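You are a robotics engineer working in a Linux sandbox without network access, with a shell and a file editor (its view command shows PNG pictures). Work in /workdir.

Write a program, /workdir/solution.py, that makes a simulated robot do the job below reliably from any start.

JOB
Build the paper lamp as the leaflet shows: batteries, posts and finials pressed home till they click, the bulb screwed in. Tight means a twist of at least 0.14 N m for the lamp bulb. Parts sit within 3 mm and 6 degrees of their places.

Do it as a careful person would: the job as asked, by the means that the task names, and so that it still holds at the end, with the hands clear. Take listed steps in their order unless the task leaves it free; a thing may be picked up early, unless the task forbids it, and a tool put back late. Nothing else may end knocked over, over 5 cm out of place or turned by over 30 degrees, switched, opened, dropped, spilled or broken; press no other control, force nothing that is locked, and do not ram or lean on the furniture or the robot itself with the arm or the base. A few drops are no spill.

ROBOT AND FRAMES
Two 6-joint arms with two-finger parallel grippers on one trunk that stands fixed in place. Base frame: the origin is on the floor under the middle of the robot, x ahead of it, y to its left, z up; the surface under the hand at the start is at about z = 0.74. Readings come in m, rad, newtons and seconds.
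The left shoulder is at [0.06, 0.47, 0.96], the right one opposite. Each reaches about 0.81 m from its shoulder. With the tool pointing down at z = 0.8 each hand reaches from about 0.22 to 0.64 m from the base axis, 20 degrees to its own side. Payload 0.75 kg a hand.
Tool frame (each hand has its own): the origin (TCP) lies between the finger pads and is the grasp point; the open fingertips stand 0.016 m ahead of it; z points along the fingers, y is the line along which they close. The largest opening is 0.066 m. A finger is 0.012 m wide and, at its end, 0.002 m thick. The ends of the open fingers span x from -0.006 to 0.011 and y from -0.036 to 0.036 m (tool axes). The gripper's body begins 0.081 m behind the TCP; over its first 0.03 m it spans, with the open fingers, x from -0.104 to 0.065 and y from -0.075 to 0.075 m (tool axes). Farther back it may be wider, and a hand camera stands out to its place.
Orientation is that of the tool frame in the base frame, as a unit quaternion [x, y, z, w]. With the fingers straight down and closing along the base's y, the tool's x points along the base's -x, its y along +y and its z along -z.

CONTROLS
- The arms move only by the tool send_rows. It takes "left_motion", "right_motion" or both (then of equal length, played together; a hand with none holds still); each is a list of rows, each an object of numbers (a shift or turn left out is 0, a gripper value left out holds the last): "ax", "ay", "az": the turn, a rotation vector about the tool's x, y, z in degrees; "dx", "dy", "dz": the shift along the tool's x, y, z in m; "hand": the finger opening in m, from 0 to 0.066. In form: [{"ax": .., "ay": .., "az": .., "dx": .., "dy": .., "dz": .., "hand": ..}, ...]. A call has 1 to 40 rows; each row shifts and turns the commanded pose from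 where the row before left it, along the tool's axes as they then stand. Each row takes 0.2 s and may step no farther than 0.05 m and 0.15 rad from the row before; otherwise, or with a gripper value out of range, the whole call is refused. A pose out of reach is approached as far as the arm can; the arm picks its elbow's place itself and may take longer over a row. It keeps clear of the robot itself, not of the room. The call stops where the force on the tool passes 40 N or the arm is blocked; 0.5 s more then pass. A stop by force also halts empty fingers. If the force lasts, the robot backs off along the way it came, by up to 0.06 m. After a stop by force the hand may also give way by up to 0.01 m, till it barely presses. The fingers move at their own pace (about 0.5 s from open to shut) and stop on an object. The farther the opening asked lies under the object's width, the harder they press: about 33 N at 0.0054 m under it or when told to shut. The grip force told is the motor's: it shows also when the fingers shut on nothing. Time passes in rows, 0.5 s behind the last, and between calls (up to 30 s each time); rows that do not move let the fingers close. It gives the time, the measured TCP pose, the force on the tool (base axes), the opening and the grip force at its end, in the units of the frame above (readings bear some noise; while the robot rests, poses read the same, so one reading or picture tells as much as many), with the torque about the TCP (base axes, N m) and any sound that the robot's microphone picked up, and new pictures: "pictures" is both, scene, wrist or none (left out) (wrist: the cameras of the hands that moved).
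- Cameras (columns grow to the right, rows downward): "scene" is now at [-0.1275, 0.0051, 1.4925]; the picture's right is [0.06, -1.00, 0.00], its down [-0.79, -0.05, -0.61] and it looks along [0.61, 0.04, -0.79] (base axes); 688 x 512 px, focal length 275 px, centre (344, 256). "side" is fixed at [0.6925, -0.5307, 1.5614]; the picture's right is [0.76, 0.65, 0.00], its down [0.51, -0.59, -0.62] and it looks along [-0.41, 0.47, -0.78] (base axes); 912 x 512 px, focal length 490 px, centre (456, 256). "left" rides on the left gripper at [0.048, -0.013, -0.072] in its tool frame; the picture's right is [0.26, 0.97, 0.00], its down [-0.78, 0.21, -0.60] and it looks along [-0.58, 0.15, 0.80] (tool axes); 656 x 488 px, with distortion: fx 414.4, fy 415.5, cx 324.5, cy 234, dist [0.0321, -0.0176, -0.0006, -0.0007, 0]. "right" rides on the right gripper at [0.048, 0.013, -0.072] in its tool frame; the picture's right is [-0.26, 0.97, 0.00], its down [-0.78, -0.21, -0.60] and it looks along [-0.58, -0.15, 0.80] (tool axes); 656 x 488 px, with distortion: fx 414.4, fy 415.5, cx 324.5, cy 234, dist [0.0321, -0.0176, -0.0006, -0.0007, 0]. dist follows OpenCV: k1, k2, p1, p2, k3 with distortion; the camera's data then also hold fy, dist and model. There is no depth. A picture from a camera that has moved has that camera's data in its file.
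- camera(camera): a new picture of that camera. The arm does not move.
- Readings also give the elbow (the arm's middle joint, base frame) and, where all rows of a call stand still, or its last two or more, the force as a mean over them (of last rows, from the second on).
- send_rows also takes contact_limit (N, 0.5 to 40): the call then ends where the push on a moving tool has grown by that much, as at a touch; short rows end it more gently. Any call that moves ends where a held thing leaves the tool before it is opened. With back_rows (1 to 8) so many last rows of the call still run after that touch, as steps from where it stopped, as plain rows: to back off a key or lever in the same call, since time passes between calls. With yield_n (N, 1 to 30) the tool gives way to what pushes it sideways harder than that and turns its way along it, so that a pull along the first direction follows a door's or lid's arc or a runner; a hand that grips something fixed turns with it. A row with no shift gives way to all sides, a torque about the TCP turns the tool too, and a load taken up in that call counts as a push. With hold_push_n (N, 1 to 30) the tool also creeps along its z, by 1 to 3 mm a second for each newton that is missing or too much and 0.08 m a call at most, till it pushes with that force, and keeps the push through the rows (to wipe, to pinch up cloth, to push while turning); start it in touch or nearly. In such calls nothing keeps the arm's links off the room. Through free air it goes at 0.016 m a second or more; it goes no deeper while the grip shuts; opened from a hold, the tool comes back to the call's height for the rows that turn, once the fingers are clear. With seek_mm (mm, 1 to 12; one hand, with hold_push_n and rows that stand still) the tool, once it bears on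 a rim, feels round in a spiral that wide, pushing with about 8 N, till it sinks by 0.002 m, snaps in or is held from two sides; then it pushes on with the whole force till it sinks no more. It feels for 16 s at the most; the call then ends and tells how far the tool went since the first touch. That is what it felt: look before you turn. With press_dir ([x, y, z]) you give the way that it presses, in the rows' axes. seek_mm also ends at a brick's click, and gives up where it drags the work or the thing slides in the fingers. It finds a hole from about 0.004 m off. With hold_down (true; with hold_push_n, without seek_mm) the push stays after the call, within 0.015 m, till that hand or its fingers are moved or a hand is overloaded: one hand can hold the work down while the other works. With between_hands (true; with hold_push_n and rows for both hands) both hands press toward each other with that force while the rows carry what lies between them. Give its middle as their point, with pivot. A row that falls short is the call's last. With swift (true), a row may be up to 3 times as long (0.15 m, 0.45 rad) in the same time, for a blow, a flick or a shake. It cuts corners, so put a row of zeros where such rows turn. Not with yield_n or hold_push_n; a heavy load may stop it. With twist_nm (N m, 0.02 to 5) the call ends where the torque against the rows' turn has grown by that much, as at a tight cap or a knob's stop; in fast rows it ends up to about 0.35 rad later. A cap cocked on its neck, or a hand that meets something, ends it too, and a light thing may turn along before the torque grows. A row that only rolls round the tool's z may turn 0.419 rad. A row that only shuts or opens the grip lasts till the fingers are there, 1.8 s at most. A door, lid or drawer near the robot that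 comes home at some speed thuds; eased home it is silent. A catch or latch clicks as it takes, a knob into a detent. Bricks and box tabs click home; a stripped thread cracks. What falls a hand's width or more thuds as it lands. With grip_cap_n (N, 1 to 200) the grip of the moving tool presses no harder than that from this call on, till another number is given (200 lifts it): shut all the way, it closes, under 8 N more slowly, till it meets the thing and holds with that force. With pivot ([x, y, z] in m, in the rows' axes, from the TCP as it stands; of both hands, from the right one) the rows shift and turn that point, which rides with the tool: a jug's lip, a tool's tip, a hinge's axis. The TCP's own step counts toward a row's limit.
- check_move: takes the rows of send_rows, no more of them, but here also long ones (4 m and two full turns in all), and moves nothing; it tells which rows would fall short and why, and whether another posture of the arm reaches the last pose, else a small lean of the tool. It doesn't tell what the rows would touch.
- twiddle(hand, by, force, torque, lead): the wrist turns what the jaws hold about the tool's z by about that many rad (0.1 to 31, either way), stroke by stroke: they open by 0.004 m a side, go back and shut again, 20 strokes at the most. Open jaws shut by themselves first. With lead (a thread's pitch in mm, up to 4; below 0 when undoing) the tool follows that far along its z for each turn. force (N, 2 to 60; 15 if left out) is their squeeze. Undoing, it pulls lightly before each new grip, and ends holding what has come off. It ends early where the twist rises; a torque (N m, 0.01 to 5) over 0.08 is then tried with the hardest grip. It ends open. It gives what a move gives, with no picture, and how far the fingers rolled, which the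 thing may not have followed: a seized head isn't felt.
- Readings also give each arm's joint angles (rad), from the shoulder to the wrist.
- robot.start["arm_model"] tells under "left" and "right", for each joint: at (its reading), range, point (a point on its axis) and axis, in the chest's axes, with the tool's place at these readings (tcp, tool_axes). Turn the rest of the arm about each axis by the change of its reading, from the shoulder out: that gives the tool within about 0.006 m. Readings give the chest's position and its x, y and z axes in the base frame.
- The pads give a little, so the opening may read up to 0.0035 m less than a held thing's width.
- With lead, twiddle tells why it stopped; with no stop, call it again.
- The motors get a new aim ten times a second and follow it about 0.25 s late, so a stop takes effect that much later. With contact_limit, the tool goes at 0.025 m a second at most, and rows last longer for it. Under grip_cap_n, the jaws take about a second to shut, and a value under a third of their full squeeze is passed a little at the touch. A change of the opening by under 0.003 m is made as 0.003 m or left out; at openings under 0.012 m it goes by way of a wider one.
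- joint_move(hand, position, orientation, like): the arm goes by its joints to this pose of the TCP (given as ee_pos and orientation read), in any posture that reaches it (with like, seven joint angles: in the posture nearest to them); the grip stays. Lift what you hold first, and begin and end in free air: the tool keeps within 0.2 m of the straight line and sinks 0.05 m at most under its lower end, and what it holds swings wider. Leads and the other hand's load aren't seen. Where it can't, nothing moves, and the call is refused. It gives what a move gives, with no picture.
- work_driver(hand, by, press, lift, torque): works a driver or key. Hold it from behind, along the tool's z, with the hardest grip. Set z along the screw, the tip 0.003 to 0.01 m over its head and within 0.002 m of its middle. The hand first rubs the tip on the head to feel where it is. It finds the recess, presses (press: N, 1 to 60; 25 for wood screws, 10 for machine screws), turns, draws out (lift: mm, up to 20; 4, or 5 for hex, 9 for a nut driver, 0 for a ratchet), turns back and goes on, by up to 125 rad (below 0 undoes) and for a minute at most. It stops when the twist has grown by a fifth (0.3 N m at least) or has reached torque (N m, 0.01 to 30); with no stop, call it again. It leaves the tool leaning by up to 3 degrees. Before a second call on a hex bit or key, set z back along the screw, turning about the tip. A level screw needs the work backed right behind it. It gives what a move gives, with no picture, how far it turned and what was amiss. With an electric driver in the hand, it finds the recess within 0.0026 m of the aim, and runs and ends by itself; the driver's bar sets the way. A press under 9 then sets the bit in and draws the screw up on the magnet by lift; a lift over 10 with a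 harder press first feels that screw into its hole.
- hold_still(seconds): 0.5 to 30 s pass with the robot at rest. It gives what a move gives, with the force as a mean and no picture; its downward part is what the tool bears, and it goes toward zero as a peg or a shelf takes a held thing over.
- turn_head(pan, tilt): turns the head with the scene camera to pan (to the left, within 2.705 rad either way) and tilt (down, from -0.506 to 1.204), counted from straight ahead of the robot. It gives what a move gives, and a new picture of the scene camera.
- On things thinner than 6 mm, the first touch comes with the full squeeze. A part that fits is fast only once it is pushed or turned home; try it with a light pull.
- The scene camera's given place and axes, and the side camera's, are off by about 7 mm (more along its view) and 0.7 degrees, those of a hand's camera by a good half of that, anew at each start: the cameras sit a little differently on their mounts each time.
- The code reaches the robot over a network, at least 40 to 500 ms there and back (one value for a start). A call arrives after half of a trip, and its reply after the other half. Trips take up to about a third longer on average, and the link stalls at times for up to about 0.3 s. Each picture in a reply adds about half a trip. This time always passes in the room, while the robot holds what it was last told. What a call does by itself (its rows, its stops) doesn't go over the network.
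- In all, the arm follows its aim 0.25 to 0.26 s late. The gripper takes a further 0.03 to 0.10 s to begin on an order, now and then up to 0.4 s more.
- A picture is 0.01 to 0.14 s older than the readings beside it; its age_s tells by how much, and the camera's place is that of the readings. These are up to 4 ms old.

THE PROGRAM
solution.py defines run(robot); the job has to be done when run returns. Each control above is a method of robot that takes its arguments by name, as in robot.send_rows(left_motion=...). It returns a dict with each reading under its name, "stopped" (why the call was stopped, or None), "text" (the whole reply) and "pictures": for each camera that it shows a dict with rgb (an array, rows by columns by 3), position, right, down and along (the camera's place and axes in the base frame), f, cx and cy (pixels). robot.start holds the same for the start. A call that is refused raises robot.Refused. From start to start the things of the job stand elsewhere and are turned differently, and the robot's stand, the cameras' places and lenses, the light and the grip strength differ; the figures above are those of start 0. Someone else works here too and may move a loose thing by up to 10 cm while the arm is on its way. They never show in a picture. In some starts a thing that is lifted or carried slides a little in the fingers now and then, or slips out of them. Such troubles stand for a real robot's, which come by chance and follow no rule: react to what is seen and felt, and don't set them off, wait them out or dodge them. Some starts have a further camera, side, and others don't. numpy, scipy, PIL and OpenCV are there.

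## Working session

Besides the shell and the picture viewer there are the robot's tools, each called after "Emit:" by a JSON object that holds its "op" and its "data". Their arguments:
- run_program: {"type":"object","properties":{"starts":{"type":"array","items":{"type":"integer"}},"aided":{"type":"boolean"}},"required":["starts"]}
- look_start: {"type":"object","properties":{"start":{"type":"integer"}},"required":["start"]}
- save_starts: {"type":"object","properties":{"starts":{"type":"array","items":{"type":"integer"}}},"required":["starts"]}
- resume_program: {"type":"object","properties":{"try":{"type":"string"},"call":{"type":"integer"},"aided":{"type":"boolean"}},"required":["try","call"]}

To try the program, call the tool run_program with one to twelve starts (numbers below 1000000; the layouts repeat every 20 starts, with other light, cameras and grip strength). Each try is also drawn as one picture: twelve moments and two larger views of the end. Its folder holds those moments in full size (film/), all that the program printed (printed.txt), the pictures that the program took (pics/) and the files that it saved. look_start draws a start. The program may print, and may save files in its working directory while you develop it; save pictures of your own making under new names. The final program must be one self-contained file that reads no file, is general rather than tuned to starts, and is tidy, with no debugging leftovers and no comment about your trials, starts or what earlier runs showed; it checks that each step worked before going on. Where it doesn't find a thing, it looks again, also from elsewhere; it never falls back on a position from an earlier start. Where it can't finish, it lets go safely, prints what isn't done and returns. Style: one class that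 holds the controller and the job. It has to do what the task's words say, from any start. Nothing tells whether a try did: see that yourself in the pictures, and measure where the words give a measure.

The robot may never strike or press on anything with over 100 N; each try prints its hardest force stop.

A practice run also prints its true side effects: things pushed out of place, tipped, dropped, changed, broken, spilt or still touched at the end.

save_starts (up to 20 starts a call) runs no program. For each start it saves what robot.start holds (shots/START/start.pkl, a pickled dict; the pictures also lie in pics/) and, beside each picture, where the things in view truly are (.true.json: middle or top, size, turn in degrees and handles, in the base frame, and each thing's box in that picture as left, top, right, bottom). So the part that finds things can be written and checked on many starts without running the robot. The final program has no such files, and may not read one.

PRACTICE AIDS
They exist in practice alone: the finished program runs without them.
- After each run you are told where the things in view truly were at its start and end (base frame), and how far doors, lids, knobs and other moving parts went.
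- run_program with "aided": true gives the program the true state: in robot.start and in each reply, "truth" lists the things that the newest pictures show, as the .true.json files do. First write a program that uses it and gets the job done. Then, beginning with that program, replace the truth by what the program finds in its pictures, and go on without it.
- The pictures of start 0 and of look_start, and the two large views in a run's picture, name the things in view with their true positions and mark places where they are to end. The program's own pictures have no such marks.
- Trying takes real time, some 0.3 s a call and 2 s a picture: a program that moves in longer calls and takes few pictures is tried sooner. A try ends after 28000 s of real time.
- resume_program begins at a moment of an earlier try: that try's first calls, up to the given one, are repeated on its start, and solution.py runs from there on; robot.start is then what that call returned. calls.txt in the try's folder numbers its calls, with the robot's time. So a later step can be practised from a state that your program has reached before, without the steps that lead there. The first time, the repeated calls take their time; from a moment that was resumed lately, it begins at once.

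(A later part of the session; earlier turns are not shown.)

```bash
cd /workdir && cat src/core.py
```

```text
# ---------------------------------------------------------------- the controller and the job

TABLE_HEIGHT = 0.749
ROOT, ZERO, FLEX, WOBBLE = slice(0, 6), slice(6, 12), slice(12, 15), slice(15, 21)
WOBBLE_SIGMAS = np.array([0.0005] * 3 + [0.002] * 3)
FIT_FLOOR = np.array([0.0001] * 3 + [0.0007] * 3)
SURVEY = [(-0.03, 0.05, 0.33, 0.7, 1.0), (0, 0, 0.25, 1.5, 0.9), (0, 0, 0.25, 0.0, 0.8), (-0.15, 0, 0.28, 0.4, 1.3),
          (-0.15, 0.25, 0.33, 0.0, 1.45), (-0.02, 0.25, 0.3, -0.5, 1.1), (-0.02, 0.33, 0.3, 1.0, 1.1)]
MEETING_PLACES = [(x, y, z) for x in (-0.16, -0.08) for y in (-0.06, 0.04) for z in (0.08, 0.16, 0.24)]
PARKED = np.array([0.75, -0.45, 1.75, 0.0, 1.65, 0.4])
REST_FORCE, NEARLY_STRAIGHT, MOST_LAG = 2.5, 0.8, 0.02


def camera_pose(picture):
    u, _, vt = np.linalg.svd(np.array([picture['right'], picture['down'], picture['along']]).T)
    return pose(u @ vt, picture['position'])


def bore_agrees(view, T):
    """1 if the end of a finial at T that faces the camera is open or shut as it should be, -1 if not, 0 if none faces it."""
    seen = inverse(placed(view.camera)) @ T
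    eye = inverse(seen)[:3, 3] - FINIAL.heart
    if abs(eye[2]) < 0.3 * np.linalg.norm(eye):
        return 0
    circle, end = np.c_[np.cos(ALL_WAYS), np.sin(ALL_WAYS), 0 * ALL_WAYS], UP * 0.0212 * (eye[2] > 0)
    middle, rim = (np.median(sample(view.tone, pixels(view, apply(seen, end + r * circle)))[:, 2]) for r in (0.002, 0.0053))
    return 1 if (rim - middle > 0.45) == (eye[2] < 0) else -1


class LampBuilder:
    def __init__(self, robot):
        self.robot = robot
        self.rng = np.random.default_rng(0)
        self.covariance = np.zeros((0, 0))
        self.frames = []
        self.stand = shift(-0.5, 0, -TABLE_HEIGHT)
        self.arms = self.left, self.right = [self.make_arm(name) for name in SIDE]
        self.fixtures = [node(model=GROUND), node(model=HOLDERS)]
        self.parts = []
        self.base = None
        self.clicked = False
        self.setbacks = 0
        self.berth = 0.018
        self.take_readings(robot.start)

    # ------------------------------------------------------------ what is known, and how well

    def enlist(self, covariance):
        """Makes room in the filter for further unknowns and tells where they are."""
        slot = len(self.covariance) + np.arange(len(covariance))
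        self.covariance = np.pad(self.covariance, (0, len(slot)))
        self.covariance[np.ix_(slot, slot)] = covariance
        return slot

    def doubt(self, frame, covariance):
        """Forgets how well the place of a frame was known."""
        if frame.slot is None:
            frame.slot = self.enlist(covariance)
            self.frames.append(frame)
        self.covariance[frame.slot] = self.covariance[:, frame.slot] = 0
        self.covariance[np.ix_(frame.slot, frame.slot)] = covariance + 1e-10 * np.eye(6)

    def loosen(self, frame, covariance):
        """Allows for a frame having moved a little."""
        self.covariance[np.ix_(frame.slot, frame.slot)] += covariance

    def make_arm(self, name):
        start, side = self.robot.start, SIDE[name]
        build = start['arm_model'][name]
        shoulder = shift(*np.add(start['chest position'], build['point'][1]))
        read = pose(Rotation.from_quat(start[name + '_orientation']).as_matrix(), start[name + '_ee_pos'])
        read[:3, :3] = forward(side, np.delete(build['at'], 2))[:3, :3]
        mount = inverse(read) @ camera_pose(start['pictures'][name])
        tool = node(model=GRIPPER)
        arm = Record(name=name, side=side, shoulder=shoulder, mount=mount, tool=tool, camera=node(mount.copy(), tool),
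                     fingers=[node(parent=tool, model=one) for one in FINGERS], errors=np.zeros(21), held=None, course=[],
                     joints=np.delete(build['at'], 2), aim=np.delete(build['at'], 2), anchored=False, width=OPEN,
                     learnt=np.zeros((2, 6)), usual=np.zeros((2, 6)), jaws=None, stuck=0)
        arm.slot = self.enlist(variances([0.014, 0.014, 0.005], [0.008, 0.008, 0.012], [0.018, 0.01, 0.01, 0.04, 0.025, 0.03],
                                         [0.003, 0.01, 0.01], WOBBLE_SIGMAS))
        self.doubt(arm.camera, variances([0.0035] * 3, [0.006] * 3))
        return arm

    def root(self, arm):
        return self.stand @ arm.shoulder @ nudge(arm.errors[ROOT])

    def joint_errors(self, arm, q):
        return arm.errors[ZERO] + np.r_[0, 0, arm.errors[FLEX] * weight_torques(arm.side, q)[2:5], 0]

    def tool_at(self, arm, q):
        """Where the tool truly is when the joints read so."""
        return self.root(arm) @ forward(arm.side, q + self.joint_errors(arm, q)) @ nudge(arm.errors[WOBBLE])

    def joints_for(self, arm, T):
        """What the joints read when the tool truly is there."""
        true = backward(arm.side, inverse(self.root(arm)) @ T @ inverse(nudge(arm.errors[WOBBLE])))
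        read = true - self.joint_errors(arm, true - arm.errors[ZERO])
        return read if true[2] > ELBOW_OFFSET + 0.05 else np.r_[read[:2], 0, read[3:]]

    def set_joints(self, arm, q):
        """Takes a new reading of the joints; what was learnt of the tool's small local error fades with the way."""
        kept = np.exp(-np.abs(q - arm.joints).max() / 0.5 - 0.02)
        slot = arm.slot[WOBBLE]
        arm.errors[WOBBLE] *= kept
        self.covariance[slot] *= kept
        self.covariance[:, slot] *= kept
        self.covariance[slot, slot] += (1 - kept ** 2) * WOBBLE_SIGMAS ** 2
        arm.joints = q
        arm.tool.T = self.tool_at(arm, q)

    def listen(self, reply):
        for line in reply.get('text', '').splitlines():
            for sound in line.partition('heard:')[2].replace(',', ' ').split():
                self.clicked = 'snap' in sound or 'click' in sound or (self.clicked and 'pop' not in sound)

    def take_readings(self, reply):
        self.listen(reply)
        for arm in self.arms:
            q = np.delete(reply[arm.name + '_joint angles'], 2)
            miss = reply[arm.name + '_ee_pos'] - (arm.shoulder @ forward(arm.side, q))[:3, 3]
            J = jacobian(arm.side, q)[:3]
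            self.set_joints(arm, q + J.T @ np.linalg.solve(J @ J.T + 0.003 * np.eye(3), miss))
            arm.width = reply[arm.name + '_grip_width']
            for side, one in zip((-1, 1), arm.fingers):
                one.T = shift(0, side * arm.width / 2, 0)

    def sensitivity(self, free):
        """How a step of each of these frames follows from the filter's unknowns."""
        G = np.zeros((6 * len(free), len(self.covariance)))
        for k, frame in enumerate(free):
            rows = G[6 * k:6 * k + 6]
            arm = next((arm for arm in self.arms if arm.tool is frame), None)
            if arm is None:
                rows[:, frame.slot] = np.eye(6)
                continue
            q = arm.joints + self.joint_errors(arm, arm.joints)
            T = forward(arm.side, q)
            J = adjoint(pose(T[:3, :3].T)) @ jacobian(arm.side, q)
            rows[:, arm.slot] = np.c_[adjoint(inverse(T)), J, (J * weight_torques(arm.side, q))[:, 2:5], np.eye(6)]
        return G

    def uncertainty(self, free):
        G = self.sensitivity(free)
        return G @ self.covariance @ G.T

    def absorb(self, free, start, posterior):
        """Takes a fit of the free frames, begun at these poses, into the filter."""
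        G = self.sensitivity(free)
        prior, unit = G @ self.covariance @ G.T, np.eye(len(G))
        step = np.concatenate([offset(T, frame.T) for T, frame in zip(start, free)])
        information = np.linalg.inv(posterior) - np.linalg.inv(prior)
        floor = np.linalg.inv(unit + information * np.tile(FIT_FLOOR, len(free)) ** 2)
        gain = self.covariance @ G.T @ np.linalg.inv(unit + floor @ information @ prior) @ floor
        change = gain @ np.linalg.solve(posterior, step)
        self.covariance -= gain @ information @ G @ self.covariance
        self.covariance = (self.covariance + self.covariance.T) / 2
        for T, frame in zip(start, free):
            frame.T = T
        for frame in self.frames:
            frame.T = frame.T @ nudge(change[frame.slot])
        for arm in self.arms:
            arm.errors += change[arm.slot]
            arm.tool.T = self.tool_at(arm, arm.joints)

    def holder(self, part):
        return next((arm for arm in self.arms if arm.held is part), None)

    def add_part(self, kind, T, covariance, loose=False):
        part = node(T, model=kind)
        vars(part).update(loose=loose, origin=T, astray=False, missed=0, clicked=False, pushes=0, done=False)
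        self.doubt(part, covariance)
        self.parts.append(part)
        return part

    def resting_doubt(self, kind, T, across, turn):
        """The covariance of a part that rests on something level."""
        A = adjoint(inverse(T) @ pose(at=apply(T, kind.heart)))
        return A @ variances(across, across, 0.001, 0.04, 0.04, turn) @ A.T

    def pad_doubt(self, part, slide, turn, across=0.0001, twist=0.002):
        """The covariance of a part that may have slid and turned between the pads."""
        A = adjoint(inverse(part.T) @ shift(*PAD))
        return A @ variances(slide, across, slide, twist, turn, twist) @ A.T

    # ------------------------------------------------------------ seeing

    def bodies(self):
        return self.fixtures + self.parts + [body for arm in self.arms for body in (arm.tool, *arm.fingers)]

    def snap(self, arm):
        reply = self.robot.camera(camera=arm.name)
        self.listen(reply)
        picture = reply['pictures'][arm.name]
        self.set_joints(arm, backward(arm.side, inverse(arm.shoulder) @ camera_pose(picture) @ inverse(arm.mount)))
        view = make_view(picture, arm.camera)
        view.arm = arm
        return view

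    def scene(self, view, traced=(), without=None):
        return view, [body for body in self.bodies() if body is not view.arm.tool and body is not without], traced

    def refit(self, scenes, free, sought=(), least=0.4, reaches=(6, 4, 2.5)):
        """Fits the free frames to the scenes, and keeps the fit if the pictures bear it out.

        Each of sought is a frame that may be far off, with the bodies by which it is found."""
        start, covariance = [frame.T.copy() for frame in free], self.uncertainty(free)
        for frame, marks in sought:
            sights = [edges(view, shown, [body for body in shown if marks(body)]) for view, shown, _ in scenes]
            search(sights, [frame], self.uncertainty([frame]), self.rng)
        result = fit(scenes, free, start, covariance, reaches)
        steady = self.fixtures + [part for part in self.parts if not part.loose]
        result.good = max(support(result)[0], support(result, steady)[0]) > least
        if result.good:
            self.absorb(free, start, result.covariance)
        else:
            for T, frame in zip(start, free):
                frame.T = T
        return result

    def register(self, views, focus=()):
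        """Improves the places of the hands and the parts by these views; those in focus may be far off.

        A loose part that fails to show twice running has been moved."""
        landmarks = self.fixtures + [part for part in self.parts if not self.holder(part) and not among(part, focus)]
        sought = [(view.arm.tool, lambda body: among(body, landmarks)) for view in views
                  if np.diag(self.uncertainty([view.arm.tool]))[3:].max() > 0.006 ** 2]
        sought += [(part, lambda body, part=part: body is part) for part in focus]
        scenes = [self.scene(view, self.fixtures + self.parts + self.other(view.arm).fingers) for view in views]
        result = self.refit(scenes, [arm.tool for arm in self.arms] + [view.camera for view in views] + self.parts, sought)
        for part in self.parts:
            share, amount = support(result, [part])
            if result.good and amount > 12 and part.loose and not self.holder(part):
                part.missed = part.missed + 1 if share < 0.12 else 0
                part.astray = part.astray or part.missed > 1
        return result

    def pin_down(self, arms, part, rivals, nearly):
        """Fits a part to new pictures, and tries rival poses while that is poorly borne out.

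        A rival is the share that makes it needless, the pose and its doubt. One that wins is known nearly."""
        views = [self.snap(arm) for arm in arms]
        result = self.register(views, [part])
        scenes = [self.scene(view, [body for body in self.parts if rides_on(body, part)]) for view in views]
        for enough, T, doubt in rivals:
            share, amount = support(result, [part])
            if share > enough:
                break
            kept, part.T = part.T, T
            search([edges(*scene) for scene in scenes], [part], doubt, self.rng)
            better, more = support(fit(scenes, [part], [T], doubt), [part])
            self.note('rival', share, amount, better, more, (offset(kept, part.T) * 1e3).round(1))
            if better > max(share + 0.1, 0.45) and more > 0.6 * amount:
                self.note('JUMP')
                self.doubt(part, nearly)
                result = self.register(views, [part])
            else:
                part.T = kept
        return result

    def measure_mount(self, arm):
        """Finds how the camera sits on the hand from the outlines of the fingers at several openings."""
        scenes = []
        for width in (0.02, 0.04, OPEN):
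            self.send(arm, [{'hand': width}])
            fingers = [node(one.T, arm.tool, one.model) for one in arm.fingers]
            scenes.append((self.snap(arm), fingers, fingers))
        for _ in range(4):
            result = self.refit(scenes, [arm.camera], [(arm.camera, lambda body: True)], 0.7, (10, 6, 4, 2.5))
            if result.good:
                break
        return result

    def look(self, *arms, focus=()):
        return self.register([self.snap(arm) for arm in arms], focus)

    @staticmethod
    def borne_out(result, part, least, if_hidden=False):
        share, amount = support(result, [part])
        return result.good and (share > least if amount > 6 else if_hidden)

    def wanted(self):
        return [kind for kind, count in STOCK if sum(part.model is kind for part in self.parts) < count]

    def landing(self, eye, ray):
        """Where a line of sight passes just over the base, the mat or the table, and the height of that ground."""
        for ground, middle, half in ((BASE_TOP, self.base.T, (0.076, 0.076)), (0.0, shift(-0.07, 0, 0), (0.17, 0.41))):
            spot = eye + ray * (ground + 0.01 - eye[2]) / min(ray[2], -1e-6)
            if (np.abs(apply(inverse(middle), spot)[:2]) < half).all():
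                return spot, ground
        return spot, TABLE_TOP

    def balance(self, view):
        """Sets the view's white balance by the mat. Gives a grid of pixels, and the model's material and body at each."""
        grid = np.stack(np.meshgrid(*(np.arange(1.0, n - 1, 3) for n in view.size)), -1)
< truncated lines 297-381 >
...       kit = node(shift(0.5, 0, TABLE_HEIGHT))
        view = make_view(picture, node(camera_pose(picture)))
        layout = [node(T, kit, kind) for kind, T in [(GROUND, pose()), (HOLDERS, pose())] + LAYOUT]
        hands = [node(inverse(self.stand) @ placed(body), None, body.model) for body in self.bodies()[len(self.fixtures):]]
        seen = edges(view, layout, layout)
        pick = self.rng.choice(np.flatnonzero(seen.differs), 300)
        points = np.array([apply(layout[body].T, point) for body, point in zip(seen.body[pick], seen.local[pick])])
        places = np.stack(np.meshgrid(np.arange(0.3, 0.71, 0.012), np.arange(-0.25, 0.25, 0.012), TABLE_HEIGHT), -1).reshape(-1, 3)
        tone, trials = cv2.GaussianBlur(view.tone, (0, 0), 1.5), []
        for turn in np.arange(-0.45, 0.46, 0.05):
            uv = pixels(view, apply(inverse(view.camera.T), places[:, None] + points @ rz(turn).T))
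            scores = contrast(tone, uv, seen, pick, 3).mean(1)
            trials.append((scores.max(), pose(rz(turn), places[scores.argmax()])))
        kit.T = max(trials, key=lambda trial: trial[0])[1]
        free, start = [kit, view.camera], [kit.T.copy(), view.camera.T.copy()]
        covariance = variances([0.02, 0.02, 0.005, 1e-4, 1e-4, 0.05], [0.005, 0.005, 0.008], [0.01] * 3)
        search([edges(view, layout + hands, layout)], free, covariance, self.rng)
        share, _ = support(fit([(view, layout + hands, layout)], free, start, covariance, reaches=(3, 2.5, 2)))
        self.note('kit', kit.T[:3, 3], share)
        return kit.T, share

    def locate_kit(self):
        """Finds the kit with the head camera, and so the robot's place in the kit's frame."""
        fits = [self.fit_kit(self.robot.camera(camera='scene')['pictures']['scene'])]
        for pan, tilt in ((0.0, 1.0), (0.3, 0.85), (-0.3, 0.85)):
            if fits[-1][1] < 0.68:
                fits.append(self.fit_kit(self.robot.turn_head(pan=pan, tilt=tilt)['pictures']['scene']))
        kit, share = max(fits, key=lambda found: found[1])
        if share < 0.5:
            raise RuntimeError('the kit is not in sight')
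        self.stand = inverse(kit)
        for kind, T in LAYOUT:
            self.add_part(kind, T.copy(), variances(kind.play))
        self.base = self.parts[0]
        for arm in self.arms:
            arm.tool.T = self.tool_at(arm, arm.joints)

    # ------------------------------------------------------------ moving

    def play(self, arm, path, width=None, rest=0, force=0.0, free=True, tries=6):
        """Sends the arm through these joint readings, aiming past each by what weight and friction take.

        The force (one for all, or one for each step) is pressed straight down with. The friction of a nearly
        straight elbow reads as a large force, so there the arm goes on after a stop. In free air any other stop
        is a setback, and the miss is learnt: mostly for this place, a little for all."""
        aim, reached, lag, way, rows = arm.aim, arm.joints, arm.aim - arm.joints, np.zeros(6), []
        arm.learnt = arm.usual + (arm.learnt - arm.usual) * np.exp(-2 * np.abs(path[-1] - reached).max())
        for q, push in zip(path, np.broadcast_to(force, len(path))):
            low, high = lags(arm.side, q) + arm.learnt
            load, step = -push * jacobian(arm.side, q)[2] / STIFFNESS, q - reached
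            going = (np.abs(step) > WORTH_TURNING_BACK) | (step * way > 0)
            way, reached = np.where(going, np.sign(step), way), np.where(going, q, reached)
            lag = np.clip((low + high) / 2 + load if push else lag, low, high)
            lag = np.where(going, np.where(way > 0, high, low), lag)
            rows += rows_between(arm.side, aim, reached + lag + load)
            aim = reached + lag + load
        rows += [{} for _ in range(rest)]
        if width is not None:
            rows[0]['hand'] = float(width)
        arm.aim = aim
        self.note_play(arm, path, free)
        reply = self.send(arm, rows)
        if reply['stopped'] and tries > 1 and arm.joints[2] < NEARLY_STRAIGHT + 0.04 * abs(force):
            return self.play(arm, path[np.abs(path - arm.joints).sum(1).argmin():], width, rest, force, free, tries - 1)
        if free and reply['stopped']:
            raise RuntimeError(f'the {arm.name} arm was stopped')
        if free:
            lesson = np.clip(reached - arm.joints, -MOST_LAG, MOST_LAG) * (way != 0) * np.where([way < 0, way > 0], 0.72, 0.52)
            arm.learnt, arm.usual = np.clip([arm.learnt + lesson, arm.usual + lesson / 4], -MOST_LAG, MOST_LAG)
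        return reply

    def send(self, arm, rows, **options):
        for first in range(0, len(rows), 40):
            try:
                reply = self.robot.send_rows(**{arm.name + '_motion': rows[first:first + 40]}, pictures='none', **options)
            except self.robot.Refused:
                arm.aim, arm.anchored = arm.joints, False
                raise
            self.take_readings(reply)
            short = 'out of reach' in reply['text']
            if short or reply['stopped'] or 'is now the measured one' in reply['text']:
                arm.aim, arm.anchored = arm.joints, False
                self.berth += 0.005 * ("robot's body" in reply['text'])
                if short:
                    raise RuntimeError(f'the {arm.name} arm fell short')
                break
        return reply

    def anchor(self, arm):
        """Sets the robot's aim outright, so that the rows, which only tell steps, go on from a known pose."""
        T = arm.shoulder @ forward(arm.side, arm.aim)
        with suppress(self.robot.Refused):
            self.take_readings(self.robot.joint_move(
                hand=arm.name, position=T[:3, 3].tolist(), orientation=Rotation.from_matrix(T[:3, :3]).as_quat().tolist(),
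                like=np.insert(arm.aim, 2, 0).tolist()))
            arm.anchored = True

    def relax(self, arm, force=0.0):
        """Takes all push off the arm but this downward force, so that it doesn't creep."""
        aim, load = arm.aim, -force * jacobian(arm.side, arm.joints)[2] / STIFFNESS
        arm.aim = arm.joints + (lags(arm.side, arm.joints) + arm.learnt).mean(0) + load
        self.send(arm, rows_between(arm.side, aim, arm.aim))

    def line(self, arm, start, goal, step=0.01):
        """Joint readings along a straight way of the tool."""
        turn, way = offset(start, goal)[3:], goal[:3, 3] - start[:3, 3]
        count = int(max(np.linalg.norm(way), 0.12 * np.linalg.norm(turn)) / step + 1)
        path = np.array([self.joints_for(arm, pose(start[:3, :3] @ expm(turn * t), start[:3, 3] + way * t))
                         for t in np.linspace(0, 1, count + 1)])
        if min(map(slack, path[1:])) < -0.04 or np.abs(np.diff(path, axis=0)).max() > 0.6:
            raise RuntimeError('a straight way is out of reach')
        return path[1:]

    def glide(self, arm, *goals, step=0.01, **options):
        return self.play(arm, np.vstack([self.line(arm, *leg, step) for leg in zip((arm.tool.T, *goals), goals)]), **options)

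    def settle(self, arm, goal):
        """Moves the tool till its pads are near enough to their goal."""
        for tolerance in (0.0012, 0.0015, 0.002):
            self.glide(arm, goal, rest=1)
            if np.linalg.norm((apply(goal, PAD) - apply(arm.tool.T, PAD)) * [1, 1, 0.8]) < tolerance:
                break

    def surroundings(self, arm, without=(), other_arm=True):
        other = self.other(arm)
        things = [(placed(body), body.model.boxes) for body in self.fixtures + self.parts
                  if not among(body, without) and body is not arm.held and (other_arm or body is not other.held)]
        things.append((LEAFLET, [box(0.02, 0, 0.18, 0.04, 0.5, 0.4)]))
        things.append((self.root(arm) @ inverse(arm.shoulder) @ shift(self.berth, 0, self.berth), [PLATFORM]))
        if other_arm:
            for T, q in [(other.tool.T, other.joints)] + [(T, self.joints_for(other, T)) for T in other.course]:
                things += hand_boxes(T, other.width)
                things += [(pose(at=middle), [box(0, 0, 0, 0.1, 0.1, 0.1, 0.05)]) for middle in self.forearm(other, q)]
        return obstacles(things)

    def other(self, arm):
        return self.left if arm is self.right else self.right

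    def forearm(self, arm, q):
        points = apply(self.root(arm), chain(arm.side, q + arm.errors[ZERO])[1])
        return np.linspace(points[2], points[3], 7)

    def skin(self, arm, width=None):
        """Spheres on the fingers and on what they hold, in the tool's frame."""
        spheres = [fingers_skin(arm.width if width is None else width)]
        if arm.held is not None:
            spheres.append(moved(arm.held.T, shell(arm.held.model.boxes, 0.012)))
        return np.vstack(spheres)

    def clearance(self, arm, q, things, skin, T=None):
        T = self.tool_at(arm, q) if T is None else T
        return min(gap(moved(T, skin), things), gap(moved(T, GRIPPER_SKIN), things),
                   gap(np.c_[self.forearm(arm, q), np.full(7, 0.04)], things))

    def route(self, arm, goal, things, skin):
        """Joint readings that lead clear of things to the goal, closer together where the way is narrow."""
        start = arm.joints
        ends = [(self.tool_at(arm, q)[:3, 3], self.clearance(arm, q, things, skin)) for q in (start, goal)]

        def leg(a, b, margin):
            span = max(np.linalg.norm(jacobian(arm.side, q)[:3] @ (b - a)) + 0.12 * np.abs(b - a)[3:].sum() for q in (a, b))
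            span = max(span, 0.33 * np.linalg.norm(offset(forward(arm.side, a), forward(arm.side, b))[3:]), 1e-6)
            path, t, room = [], 0.0, self.clearance(arm, a, things, skin)
            while t < 1:
                t = min(t + np.clip(0.9 * room, 0.006, 0.045) / span, 1.0)
                path.append(a + t * (b - a))
                T = self.tool_at(arm, path[-1])
                room = self.clearance(arm, path[-1], things, skin, T)
                if room < min(margin, *(0.8 * least - 0.001 + 0.1 * np.linalg.norm(T[:3, 3] - at) for at, least in ends)):
                    return None
            return path

        def raised(q, height):
            T = shift(0, 0, height) @ self.tool_at(arm, q)
            inward = (self.root(arm)[:3, 3] - T[:3, 3]) * [1, 1, 0]
            options = (self.joints_for(arm, shift(*(k * inward)) @ T) for k in (0, 0.03, 0.07, 0.12, 0.2))
            return next((via for via in options if slack(via) > 0), q)

        def follow(corners, margin):
            path = []
            for a, b in zip(corners, corners[1:]):
                steps = leg(a, b, margin)
                if steps is None:
                    return None
                path += steps + steps[-1:]
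            return path[:-1]

        def detours(margin):
            yield [start, goal]
            for height in (0.03, 0.06, 0.1, 0.15, 0.2):
                a, b = raised(start, height), raised(goal, height)
                yield from ([start, b, goal], [start, a, goal], [start, a, b, goal])
            trees = [[start]], [[goal]]
            for turn in range(160):
                tree, facing = trees[turn % 2], trees[1 - turn % 2]
                way = tree[int(len(tree) * self.rng.random() ** 0.5)]
                via = raised(way[-1], self.rng.uniform(0, 0.06))
                via = via + self.rng.uniform(0, 0.6) * (PARKED - via) + self.rng.normal(0, 0.3 * self.rng.random(), 6)
                if slack(via) > 0 and leg(way[-1], via, margin):
                    tree.append(way + [via])
                    rest = min(facing, key=lambda other: np.abs(other[-1] - via)[:3].sum())
                    if leg(via, rest[-1], margin):
                        yield (tree[-1] + rest[::-1])[::-1 if turn % 2 else 1]

        paths = (follow(corners, margin) for margin in (0.025, 0.01) for corners in detours(margin))
        return next((path for path in paths if path is not None), None)

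    def travel(self, arm, goal, width=None):
        """Takes the arm through free air to these joint readings, with the other arm out of the way if need be."""
        skin = self.skin(arm) if width is None else np.vstack([self.skin(arm), self.skin(arm, width)])
        things, other = self.surroundings(arm), self.other(arm)
        movable = not other.course and np.abs(other.joints - PARKED).max() > 0.1 and goal is not PARKED
        blocked = movable and self.clearance(arm, goal, things, skin) < min(
            0.012, self.clearance(arm, goal, self.surroundings(arm, other_arm=False), skin) - 1e-6)
        path = None if blocked else self.route(arm, goal, things, skin)
        if path is None and movable:
            self.travel(other, PARKED)
            path = self.route(arm, goal, self.surroundings(arm), skin)
        if path is None:
            raise RuntimeError('no free way for the arm')
        self.play(arm, path, width)
        if not arm.anchored:
            self.anchor(arm)

    def vantage(self, arm, points, distance, liking, without=()):
        """Joint readings from which the arm's camera sees these points, in the direction that is liked best."""
        target, options = np.mean(points, 0), []
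        wrist, shoulder = apply(inverse(arm.camera.T), (0, 0, -HAND)), self.root(arm)[:3, 3]
        for heading, pitch, roll, farther in self.rng.uniform((-np.pi, 0.05, -np.pi, 0), (np.pi, 1.55, np.pi, 1), (6000, 4)):
            axes = rz(heading) @ ry(np.pi / 2 + pitch) @ rz(roll)
            eye = target - distance * (1 + farther ** 2) * axes[:, 2]
            if np.linalg.norm(eye + axes @ wrist - shoulder) < UPPER_ARM + FOREARM - 0.008:
                options.append((liking(axes[:, 2]) - 0.6 * farther ** 2, pose(axes, eye) @ inverse(arm.camera.T)))
            if len(options) == 700:
                break
        options = [(merit, T, self.joints_for(arm, T)) for merit, T in options]
        options = [(merit - 0.06 * np.abs(q - arm.joints).sum(), T, q) for merit, T, q in options if slack(q) > 0.06]
        things, skin, best = self.surroundings(arm, other_arm=bool(self.other(arm).course)), self.skin(arm, OPEN), None
        bodies = [body for body in self.bodies() if not rides_on(body, arm.tool) and not among(body, without)]
        for merit, T, q in sorted(options, key=lambda option: -option[0]):
            if best is not None and merit < best[0]:
                break
            if self.clearance(arm, q, things, skin) > 0.025:
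                view = Record(camera=node(T @ arm.camera.T), f=np.full(2, 400.0), centre=np.full(2, 240.0), size=np.full(2, 480))
                ahead = apply(inverse(view.camera.T), points)
                merit -= 3 * np.mean(cast(view, bodies, pixels(view, ahead))[0] < ahead[:, 2] - 0.004)
                if best is None or merit > best[0]:
                    best = merit, q
        if best is None:
            raise RuntimeError('no place to look from')
        return best[1]
```

```bash
cd /workdir && sed -n 295,383p src/core.py
```

```text
        """Sets the view's white balance by the mat. Gives a grid of pixels, and the model's material and body at each."""
        grid = np.stack(np.meshgrid(*(np.arange(1.0, n - 1, 3) for n in view.size)), -1)
        bodies = self.scene(view)[1]
        _, material, _, owner = (a.reshape(*grid.shape[:2], -1)[..., 0] for a in cast(view, bodies, grid.reshape(-1, 2)))
        mat = material == MATERIAL['mat']
        view.balance = np.median(sample(view.tone, grid)[mat], 0) if mat.sum() > 300 else None
        return grid, material, owner

    def discover(self, view):
        """Seeks the missing parts in patches of their colour that the model does not explain."""
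        C = placed(view.camera)
        for kind in self.wanted():
            grid, material, owner = self.balance(view)
            if view.balance is None:
                return
            on_base = (owner == len(self.fixtures)) & (material == MATERIAL['wood']) & (kind.colour != 'wood')
            mask = unlikeness(view, grid).argmin(-1) == MATERIAL[kind.colour]
            mask &= on_base | np.isin(material, (MATERIAL['mat'], MATERIAL['table']))
            mask = cv2.morphologyEx(mask.astype(np.uint8), cv2.MORPH_OPEN, np.ones((2, 2), np.uint8), anchor=(0, 0))
            _, _, stats, middles = cv2.connectedComponentsWithStats(mask)
            for area, middle in sorted(zip(stats[1:, 4], middles[1:] * 3 + 2.5), key=lambda patch: -patch[0])[:12]:
                ray = C[:3, :3] @ np.r_[(middle - view.centre) / view.f, 1]
                spot, _ = self.landing(C[:3, 3], ray)
                size = area * (3 * (spot - C[:3, 3]) @ C[:3, 2] / view.f[0]) ** 2 / kind.area
                if -0.3 < spot[0] < 0.16 and -0.55 < spot[1] < 0.45 and 0.25 < size < 2.5 and among(kind, self.wanted()):
                    best = self.guesses(view, kind, ray)[0]
                    if best.share > 0.62:
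                        self.add_part(kind, best.T, self.resting_doubt(kind, best.T, 0.0015, 0.05), loose=True)

    def guesses(self, view, kind, ray, without=None):
        """A part fitted to the picture in each way of resting on this line of sight, the best first."""
        bodies, eye, found = self.scene(view, without=without)[1], placed(view.camera)[:3, 3], []
        spot, ground = self.landing(eye, ray)
        spread = 0.45 * max(kind.radius - 0.055, 0)
        patch = surround(view, bodies, spot, kind.radius + 0.012 + spread)
        for R, height, turns in kind.rests:
            heart = eye + ray * (ground + height - eye[2]) / ray[2]

            def trial(x):
                return node(pose(rz(x[2]) @ R, heart + [x[0], x[1], 0]) @ shift(*-np.array(kind.heart)), model=kind)

            def gain(x):
                return explains(patch, trial(x))[0]

            starts = [(0, 0, turn) for turn in turns]
            starts += [(*self.rng.normal(0, spread, 2), self.rng.choice(turns)) for _ in range(int(8000 * spread))]
            x = climb(gain, np.array(max(starts, key=gain), float), np.array([0.004, 0.004, 0.16 * (len(turns) > 1)]))
            for end_for_end in (0, np.pi) if turns is ALL_WAYS else (0,):
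                guess = trial(x + [0, 0, end_for_end])
                covariance = self.resting_doubt(kind, guess.T, 0.003, 0.1) + 1e-9 * np.eye(6)
                share, _ = support(fit([(view, bodies + [guess], [guess])], [guess], [guess.T.copy()], covariance))
                gained, shown, whole = explains(patch, guess)
                merit = gained * (1 + share) * (1 + 0.15 * bore_agrees(view, guess.T) if kind is FINIAL else 1)
                found.append(Record(T=guess.T, merit=merit, share=share * (shown > 0.8 * whole and gained > 0.45 * shown)))
        found.sort(key=lambda guess: -guess.merit)
        self.note('guesses', kind.name, found[0].T[:3, 3], found[0].share > 0.62, *[f'{g.T[:3, 2].round(1)} {g.merit:.0f} {g.share:.2f}' for g in found[:3]])
        return found

    def scan(self, arm):
        """Looks for the missing parts."""
        result = self.look(arm)
        if result.good:
            self.discover(result.sights[0].view)

    def reconsider(self, view, part):
        """Sees in a close picture whether a loose part rests another way round than was thought."""
        self.balance(view)
        if view.balance is None:
            return False
        kind, eye = part.model, placed(view.camera)[:3, 3]
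        guesses = self.guesses(view, kind, apply(part.T, kind.heart) - eye, part)
        same = max([guess.merit for guess in guesses if guess.T[:3, 2] @ part.T[:3, 2] > 0.8], default=0)
        if guesses[0].share < 0.45 or guesses[0].merit < 1.02 * same:
            return False
        part.T = guesses[0].T
        self.doubt(part, self.resting_doubt(kind, part.T, 0.0015, 0.05))
        return True

    def note(self, *things):
        pass

    def note_play(self, *things):
        pass

    def fit_kit(self, picture):
        """The kit's pose in the robot's frame as the head camera's picture shows it, and how well that is borne out."""
        kit = node(shift(0.5, 0, TABLE_HEIGHT))
        view = make_view(picture, node(camera_pose(picture)))
        layout = [node(T, kit, kind) for kind, T in [(GROUND, pose()), (HOLDERS, pose())] + LAYOUT]
```

```bash
cd /workdir && sed -n 1,340p src/job.py
```

```text
    def park(self, arm):
        if np.abs(arm.joints - PARKED).max() > 0.1:
            self.travel(arm, PARKED)

    # ------------------------------------------------------------ planning

    @property
    def margin(self):
        """The room that a plan has to leave; less after each setback."""
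        return 0.0025 * 0.7 ** self.setbacks

    def best_pose(self, arm, poses, jaws, rise, things, margin):
        """Of these poses of the tool, the merit and number of the one where a part is best taken or left.

        After setbacks chance has a say, so that other ways get tried."""
        options, best = [], None
        skin = np.vstack([fingers_skin(jaws.opening), fingers_skin(jaws.width)])
        for number, T in enumerate(poses):
            stops = [self.joints_for(arm, T)]
            if slack(stops[0]) > 20 * margin:
                stops += [self.joints_for(arm, near) for near in (T @ shift(0, 0, -BACK), shift(0, 0, rise) @ T)]
                if min(map(slack, stops)) > 20 * margin and np.ptp(stops, axis=0).max() < 1.4:
                    luck = self.rng.normal(0, 0.1 * self.setbacks)
                    options.append((min(*map(slack, stops), 0.4) / 0.4 + 0.2 * slack(stops[0]) + luck, number, stops))
        for ease, number, stops in sorted(options, key=lambda option: -option[0]):
            if best is not None and ease + 1 < best[0]:
                break
            fingers = moved(shift(*(0.0045 * poses[number][2, :3])), skin)
            room = min(self.clearance(arm, q, things, fingers) for q in stops)
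            if room > margin and (best is None or ease + min(room / 0.008, 1) > best[0]):
                best = ease + min(room / 0.008, 1), number
        return best

    def picks(self, arm, kind, T, choice, things):
        """The grips out of the choice, each turned its best way, with which the arm can take a part that lies at T."""
        found = []
        for bonus, grip in choice:
            turned = [G for G in kind.ways @ grip if abs(T[2] @ G[:, 1]) < kind.askew and T[2] @ G[:, 2] < 0.2]
            best = self.best_pose(arm, [T @ G for G in turned], jaws_for(kind, grip), kind.lift, things, 0.8 * self.margin)
            if best is not None:
                found.append(Record(merit=best[0] + bonus, arm=arm, grip=turned[best[1]]))
        return found

    def holds_on(self, part):
        """The ways in which the free hands can take a part."""
        things = self.surroundings(self.left, [part], other_arm=False)
        return [hold for arm in self.arms if arm.held is None
                for hold in self.picks(arm, part.model, placed(part), part.model.grips, things)]

    def ending(self, arm, part, grip, seat, margin):
        """How well the arm can seat a part that it holds so, turned which way, and how far the part slides by itself."""
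        kind, things = part.model, self.surroundings(arm, [part], other_arm=False)
        goals = seat @ kind.ways
        for slide in kind.slides:
            poses = [shift(0, 0, slide) @ self.base.T @ goal @ grip for goal in goals]
            best = self.best_pose(arm, poses, jaws_for(kind, grip), kind.hover + 0.02 - slide, things, margin)
            if best is not None:
                return Record(merit=best[0] - 50 * slide, goal=goals[best[1]], slide=slide)
        return None

    def plans(self, part, holds, seat, margin):
        """Ways to get a part to its seat from these holds, each with the step that follows the taking."""
        direct = [Record(merit=hold.merit + end.merit - 4 * hold.arm.stuck, part=part, hold=hold,
                         step=partial(self.put_in, hold.arm, end.goal, end.slide))
                  for hold in holds for end in [self.ending(hold.arm, part, hold.grip, seat, margin)] if end]
        if not holds or any(plan.hold.arm.stuck < 2 for plan in direct):
            return direct
        ends = [Record(merit=bonus + end.merit, arm=arm, grip=grip) for arm in self.arms for bonus, grip in part.model.grips
                for end in [self.ending(arm, part, grip, seat, self.margin)] if end]
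        holds, ends = (sorted(options, key=lambda option: -option.merit) for options in (holds, ends))
        return (self.plan_rests if part.model.lays else self.plan_passes)(part, holds, ends, margin) or direct

    def resting_places(self, part):
        """Chance poses in which the part could rest on a free spot of the mat."""
        kind, things = part.model, self.surroundings(self.left, [part, self.fixtures[0]], other_arm=False)
        spots = [(x, y) for x in np.arange(-0.215, 0.07, 0.015) for y in np.arange(-0.37, 0.38, 0.015)
                 if gap(np.array([[x, y, 0.02, 0.0], [x, y, 0.04, 0.0]]), things, 0.15) > kind.radius + 0.01]
        for _ in range(3000 * bool(spots)):
            R, height, _ = kind.rests[self.rng.integers(max(kind.lays, 1))]
            yield pose(rz(self.rng.uniform(0, 2 * np.pi)) @ R, (*self.rng.choice(spots), height)) @ shift(*-np.array(kind.heart))

    def layings(self, hold, kind, T, things):
        """The merit and the part's pose, if it can be laid down at T from this hold."""
        squared = pose(rz(np.arctan2(hold.grip[0, 1], hold.grip[1, 1]))) @ hold.grip if len(kind.ways) > 4 else hold.grip
        return [(put.merit, T @ put.grip @ inverse(hold.grip)) for put in self.picks(hold.arm, kind, T, [(0, squared)], things)]

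    def plan_rests(self, part, holds, ends, margin):
        """Ways to lay the part down on the mat so that it can be taken anew with one of these grips."""
        kind, things, plans = part.model, self.surroundings(self.left, [part], other_arm=False), []
        for trial, T in enumerate(self.resting_places(part)):
            if len(plans) * trial > 1500:
                break
            hold = holds[int(len(holds) * self.rng.random() ** 2)]
            for merit, rest in self.layings(hold, kind, T, things):
                later = [pick.merit + end.merit for end in ends[:10] for pick in self.picks(end.arm, kind, T, [(0, end.grip)], things)]
                if later:
                    plans.append(Record(merit=(hold.merit + merit + max(later)) / 2 - 4, part=part, hold=hold,
                                        step=partial(self.lay_down, hold.arm, rest)))
        return plans

    def plan_passes(self, part, holds, ends, margin):
        """Ways to pass the part to the other hand, which takes it with one of these grips."""
        kind, things, plans = part.model, self.surroundings(self.left, [part], other_arm=False), []
        pairs = [(hold, end, grip) for hold in holds for end in ends if end.arm is not hold.arm for grip in kind.ways @ end.grip]
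        taker = np.vstack([fingers_skin(kind.opening), GRIPPER_SKIN])
        for hold, end, grip in sorted(pairs, key=lambda pair: -pair[0].merit - pair[1].merit):
            if hold.grip[:3, 2] @ grip[:3, 2] > 0.5:
                continue
            if gap(moved(grip, taker), obstacles(hand_boxes(hold.grip, kind.opening))) < 0.008 + margin:
                continue
            places = []
            for T in (pose(rz(turn), place) for place in MEETING_PLACES for turn in ALL_WAYS):
                stops = [(arm, self.joints_for(arm, T @ G @ shift(0, 0, -back)))
                         for arm, G in ((hold.arm, hold.grip), (end.arm, grip)) for back in (0, BACK)]
                places.append((min(slack(q) for _, q in stops), T, stops))
            for ease, T, stops in sorted(places, key=lambda place: -place[0])[:12]:
                room = min(gap(moved(T, shell(kind.boxes, 0.02)), things),
                           *(self.clearance(arm, q, things, fingers_skin(kind.opening)) for arm, q in stops))
                if ease > 48 * self.margin and room > 0.02:
                    plans.append(Record(merit=hold.merit + end.merit + min(ease, 0.4) - 4, part=part, hold=hold,
                                        step=partial(self.pass_over, hold.arm, T, grip)))
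                    break
            if len(plans) > 3:
                break
        return plans

    def panel_ease(self, T):
        """The joints' slack at the panel that is hardest to reach when the base lies at T."""
        return max(merit + min(slack(self.joints_for(arm, shift(0, 0, height) @ T @ PANEL.seats[0] @ way @ grip)) for height in (0, PANEL.hover))
                   for arm in self.arms for way in PANEL.ways for merit, grip in FAR_PANEL_GRIPS)

    # ------------------------------------------------------------ finding

    def view(self, arm, spot, distance, heading, pitch):
        """Brings the arm's camera to look at a spot, as near to this direction as it gets."""
        wish = rz(heading) @ ry(pitch) @ [1, 0, 0]
        self.travel(arm, self.vantage(arm, [spot], distance, lambda along: 4 * along @ wish), OPEN)

    def visit(self, spot, pitch):
        """Brings a free hand near enough to look at a spot from a chance side, and tells which hand."""
        arm = self.left if spot[1] + self.rng.normal(0, 0.06) > 0 else self.right
        arm = arm if arm.held is None else self.other(arm)
        self.attempt(self.view, arm, spot, 0.25, self.rng.uniform(0, 2 * np.pi), pitch)
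        return arm

    def survey(self):
        """Finds the kit and the loose parts, and learns the arms' errors on the way."""
        self.locate_kit()
        for arm in self.arms:
            self.attempt(self.park, arm)
        for arm in self.arms:
            for number, (x, y, distance, heading, pitch) in enumerate(SURVEY):
                self.attempt(self.view, arm, (x, -arm.side * y, 0.035), distance, arm.side * heading, pitch)
                if number == 0:
                    self.measure_mount(arm)
                self.scan(arm)
            self.attempt(self.park, arm)
        for kind in self.wanted():
            self.search_for(kind)

    def search_for(self, kind, near=()):
        """Looks for a missing part, first at these places, then all over the mat from changing sides."""
        spots = [place[:2] for place in near] * 3 + [(x, y) for y in (0, -0.2, -0.38, 0.2, 0.36) for x in (-0.16, 0.02)] * 2
        for x, y in spots:
            if not among(kind, self.wanted()):
                break
            self.scan(self.visit((x, y, 0.02), 1.25))

    def find_again(self, part, seat):
        """Seeks a part that has gone astray: where it last rested or in its seat if it was over these, else anywhere."""
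        kind, last = part.model, apply(placed(part), part.model.heart)
        part.astray, part.missed, part.parent = False, 0, None
        goal = self.base.T @ self.nearest_way(part, seat)
        for T, sunk in ((shift(0, 0, 0.003) @ goal, 0.004), (part.origin, 0.001)):
            heart = apply(T, kind.heart)
            for _ in range(3 * (np.hypot(*(heart - last)[:2]) < 0.02)):
                part.T = T
                arm = self.visit(heart + [0, 0, 0.8 * kind.heart[2]], 0.8)
                self.doubt(part, variances(0.001, 0.001, sunk, 0.02, 0.02, 0.02))
                if self.borne_out(self.look(arm, focus=[part]), part, 0.55):
                    part.origin = part.T
                    return
        if kind is PANEL:
            part.astray = True
            raise RuntimeError('a panel is not in sight')
        self.parts = [other for other in self.parts if other is not part]
        self.search_for(kind, [last])

    def find_base(self, *poses):
        """Finds the base anew: at one of these poses, or else anywhere near."""
        doubt, nearly = variances(0.008, 0.008, 1e-4, 1e-4, 1e-4, 0.08), variances(0.002, 0.002, 2e-4, 0.001, 0.001, 0.02)
        for _ in range(3):
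            chance = [self.base.T @ nudge(self.rng.normal(0, (0.05, 0.05, 0, 0, 0, 0.15))) for _ in range(60)]
            arm = self.visit(self.base.T[:3, 3], 1.1)
            self.loosen(self.base, variances(0.003, 0.003, 0, 0, 0, 0.04))
            result = self.pin_down([arm], self.base, [(0.6, T, doubt) for T in (*poses, *chance)], nearly)
            self.note('base', self.base.T[:3, 3], logm(self.base.T[:3, :3]))
            if self.borne_out(result, self.base, 0.55):
                self.base.astray = False
                return
        raise RuntimeError('the base is not in sight')

    def see_held(self, arm, slide=0.0003, turn=0.005, alone=False):
        """Finds anew how the part lies in the jaws, allowing for a slight slide and turn, and for a sudden large one."""
        part = arm.held
        if self.has_dropped(arm):
            raise RuntimeError(f'the {part.model.name} slipped out of the jaws')
        self.loosen(part, self.pad_doubt(part, slide, turn))
        wide, pad = self.pad_doubt(part, 0.008, 0.25), shift(*PAD)
        rivals = [(0.75, part.T, self.pad_doubt(part, 0.004, 0.08)), (0.45, part.T, wide)]
        rivals += [(0.3, pad @ pose(ry(turn)) @ inverse(pad) @ part.T, wide) for turn in (0.5, -0.5, 1, -1, 1.5, -1.5)]
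        return self.pin_down([arm] if alone else self.arms, part, rivals, self.pad_doubt(part, 0.001, 0.02, 0.0004, part.model.twist))

    def watch(self, arm, goal):
        """Brings the other hand's camera to see the held part enter its seat, from beside this hand."""
        kind, other, across = arm.held.model, self.other(arm), arm.tool.T[:3, 1]
        arm.course = [self.over(arm, goal, height) for height in np.arange(0, kind.hover, 0.04)]
        marks = apply(self.base.T @ goal, [(x, 0, kind.entry + z) for x in (-kind.span, kind.span) for z in (0.002, 0.015)])
        self.relax(arm)
        for distance in (0.15 + kind.span, 0.26 + kind.span):
            with suppress(RuntimeError):
                self.travel(other, self.vantage(other, marks, distance,
                                                lambda along: 1.5 * abs(along @ across) - 2 * abs(along[2] + 0.45), [arm.held]), OPEN)
                break
        else:
            self.note('no observer')
            self.park(other)
        share, amount = support(self.see_held(arm, 0.002, 0.04), [self.base])
        self.note('base share', share, amount)
        if amount > 60 and share < 0.25:
            self.base.astray = True
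            raise RuntimeError('the base is not where it was')

    def nearest_way(self, part, seat):
        R = (inverse(self.base.T) @ placed(part))[:3, :3]
        return max(seat @ part.model.ways, key=lambda goal: (goal[:3, :3] * R).sum())

    def misfit(self, part, seat):
        """How far the part is beside and above its seat and how much it is askew; and whether it is on its way in."""
        D = inverse(self.base.T @ self.nearest_way(part, seat)) @ placed(part)
        beside, above = np.hypot(*D[:2, 3]), D[2, 3]
        askew = np.arccos(min(D[2, 2], 1)) if len(part.model.ways) > 4 else np.linalg.norm(logm(D[:3, :3]))
        if beside < 0.02:
            self.note('misfit', part.model.name, (D[:3, 3] * 1e3).round(1), (logm(D[:3, :3]) * 1e3).round(0))
        return Record(beside=beside, above=above, askew=askew, inside=above < part.model.entry - 0.003 and beside < 0.005 and askew < 0.2)

    # ------------------------------------------------------------ handling

    @staticmethod
    def has_dropped(arm):
        return arm.held is not None and arm.width < max(0.4 * arm.jaws.width, arm.jaws.width - 0.006)

    def shut(self, arm, jaws):
        """Shuts the jaws, and tells whether a thing of the expected width is between them."""
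        arm.jaws = jaws
        self.send(arm, [{'hand': 0.0}], grip_cap_n=jaws.squeeze)
        self.note('closed', arm.width)
        return max(0.4 * jaws.width, jaws.width - 0.004) < arm.width < jaws.width + 0.003

    def grasp(self, arm, part, grip):
        """Comes up to the part, sees that it is there, and shuts the jaws on it."""
        kind, jaws, giver = part.model, jaws_for(part.model, grip), self.holder(part)
        self.travel(arm, self.joints_for(arm, placed(part) @ grip @ shift(0, 0, -BACK)), jaws.opening)
        for back in (BACK, 0.015):
            if back < BACK:
                self.glide(arm, placed(part) @ grip @ shift(0, 0, -back), rest=1)
            if giver:
                self.see_held(giver, 0.001, 0.02)
                continue
            if part.loose or back == BACK:
                self.loosen(part, self.resting_doubt(kind, part.T, 0.002, 0.04) if part.loose else variances(kind.play))
            result = self.look(arm, focus=[part])
            if part.loose and back == BACK and among(kind, (FINIAL, POST)) and self.reconsider(result.sights[0].view, part):
                raise RuntimeError(f'the {kind.name} lies another way round than it seemed')
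            if not self.borne_out(result, part, (0.4 if part.loose else 0.27) * 0.9 ** self.setbacks, if_hidden=True):
                part.astray = True
                raise RuntimeError(f'the {kind.name} is not where it was')
        self.settle(arm, placed(part) @ grip)
        self.note('at part', arm.name, (apply(arm.tool.T, PAD) - apply(placed(part) @ grip, PAD)) * 1e3)
        if not self.shut(arm, jaws):
            part.astray = not giver
            raise RuntimeError(f'the jaws missed the {kind.name}')

    def attach(self, arm, part, grip):
        """Enters a part as held. The jaws have centred it and squared it to the pads."""
        pad = shift(*PAD)
        error = offset(arm.tool.T @ pad, placed(part) @ grip @ pad) * [1, 0, 1, 0, 1, 0]
        part.T, part.parent, arm.held = pad @ nudge(error) @ inverse(grip @ pad), arm.tool, part
        self.doubt(part, self.pad_doubt(part, 0.001, 0.02, 0.0004, part.model.twist))

    def let_go(self, arm):
        """Opens the jaws and draws the hand back along its fingers."""
        self.relax(arm, REST_FORCE * (arm.held is not None))
        self.send(arm, [{'hand': min(max(arm.jaws.opening, arm.width + 0.008), OPEN)}, {}])
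        part, arm.held, arm.jaws, arm.course, arm.stuck = arm.held, None, None, [], 0
        if part is not None:
            part.T, part.parent, part.clicked = placed(part), None, self.clicked
            self.doubt(part, variances([0.0015] * 3, [0.02] * 3))
        self.attempt(self.glide, arm, arm.tool.T @ shift(0, 0, -BACK))

    def take(self, arm, part, grip):
        self.park(self.other(arm))
        self.grasp(arm, part, grip)
        part.origin, self.clicked = placed(part), False
        self.attach(arm, part, grip)

    def lift(self, arm):
        """Lifts the held part clear of what is round it. If it sticks, it is let go."""
        part, start = arm.held, arm.tool.T.copy()
        things, skin = self.surroundings(arm), moved(placed(part), shell(part.model.boxes, 0.012))
        height = next((height for height in np.arange(part.model.lift, 0.2, 0.01) if gap(moved(shift(0, 0, height), skin), things) > 0.003
                       or height > part.model.hover + 0.01), part.model.lift)
        for goal in np.linspace(0, height, int(height / 0.02) + 2)[1:]:
            reply = self.glide(arm, shift(0, 0, goal) @ start, step=0.004, free=False)
            self.note('lift', goal, (arm.tool.T - start)[:3, 3] * 1e3, reply[arm.name + '_force'])
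            if not self.has_dropped(arm) and (reply['stopped'] or arm.tool.T[2, 3] < start[2, 3] + goal - 0.009):
                self.glide(arm, start, step=0.004, free=False)
                self.let_go(arm)
                part.astray = True
                raise RuntimeError(f'the {part.model.name} sticks')
            if self.has_dropped(arm):
                break
        self.see_held(arm, 0.001, 0.03, alone=True)

    def lay_down(self, arm, rest):
        part = arm.held
        self.travel(arm, self.joints_for(arm, shift(0, 0, part.model.lift) @ rest @ inverse(part.T)))
        self.see_held(arm, 0.001, 0.03, alone=True)
        self.glide(arm, shift(0, 0, 0.008) @ rest @ inverse(part.T), free=False)
        self.glide(arm, shift(0, 0, -0.002) @ rest @ inverse(part.T), step=0.003, rest=1, free=False)
        self.let_go(arm)
        part.T, part.origin, part.loose = rest, rest, True
        self.doubt(part, self.resting_doubt(part.model, rest, 0.003, 0.08))
        part.astray = not self.borne_out(self.look(arm, focus=[part]), part, 0.4)

    def pass_over(self, giver, place, grip):
        part, taker = giver.held, self.other(giver)
        self.travel(giver, self.joints_for(giver, place @ inverse(part.T)))
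        self.relax(giver)
```

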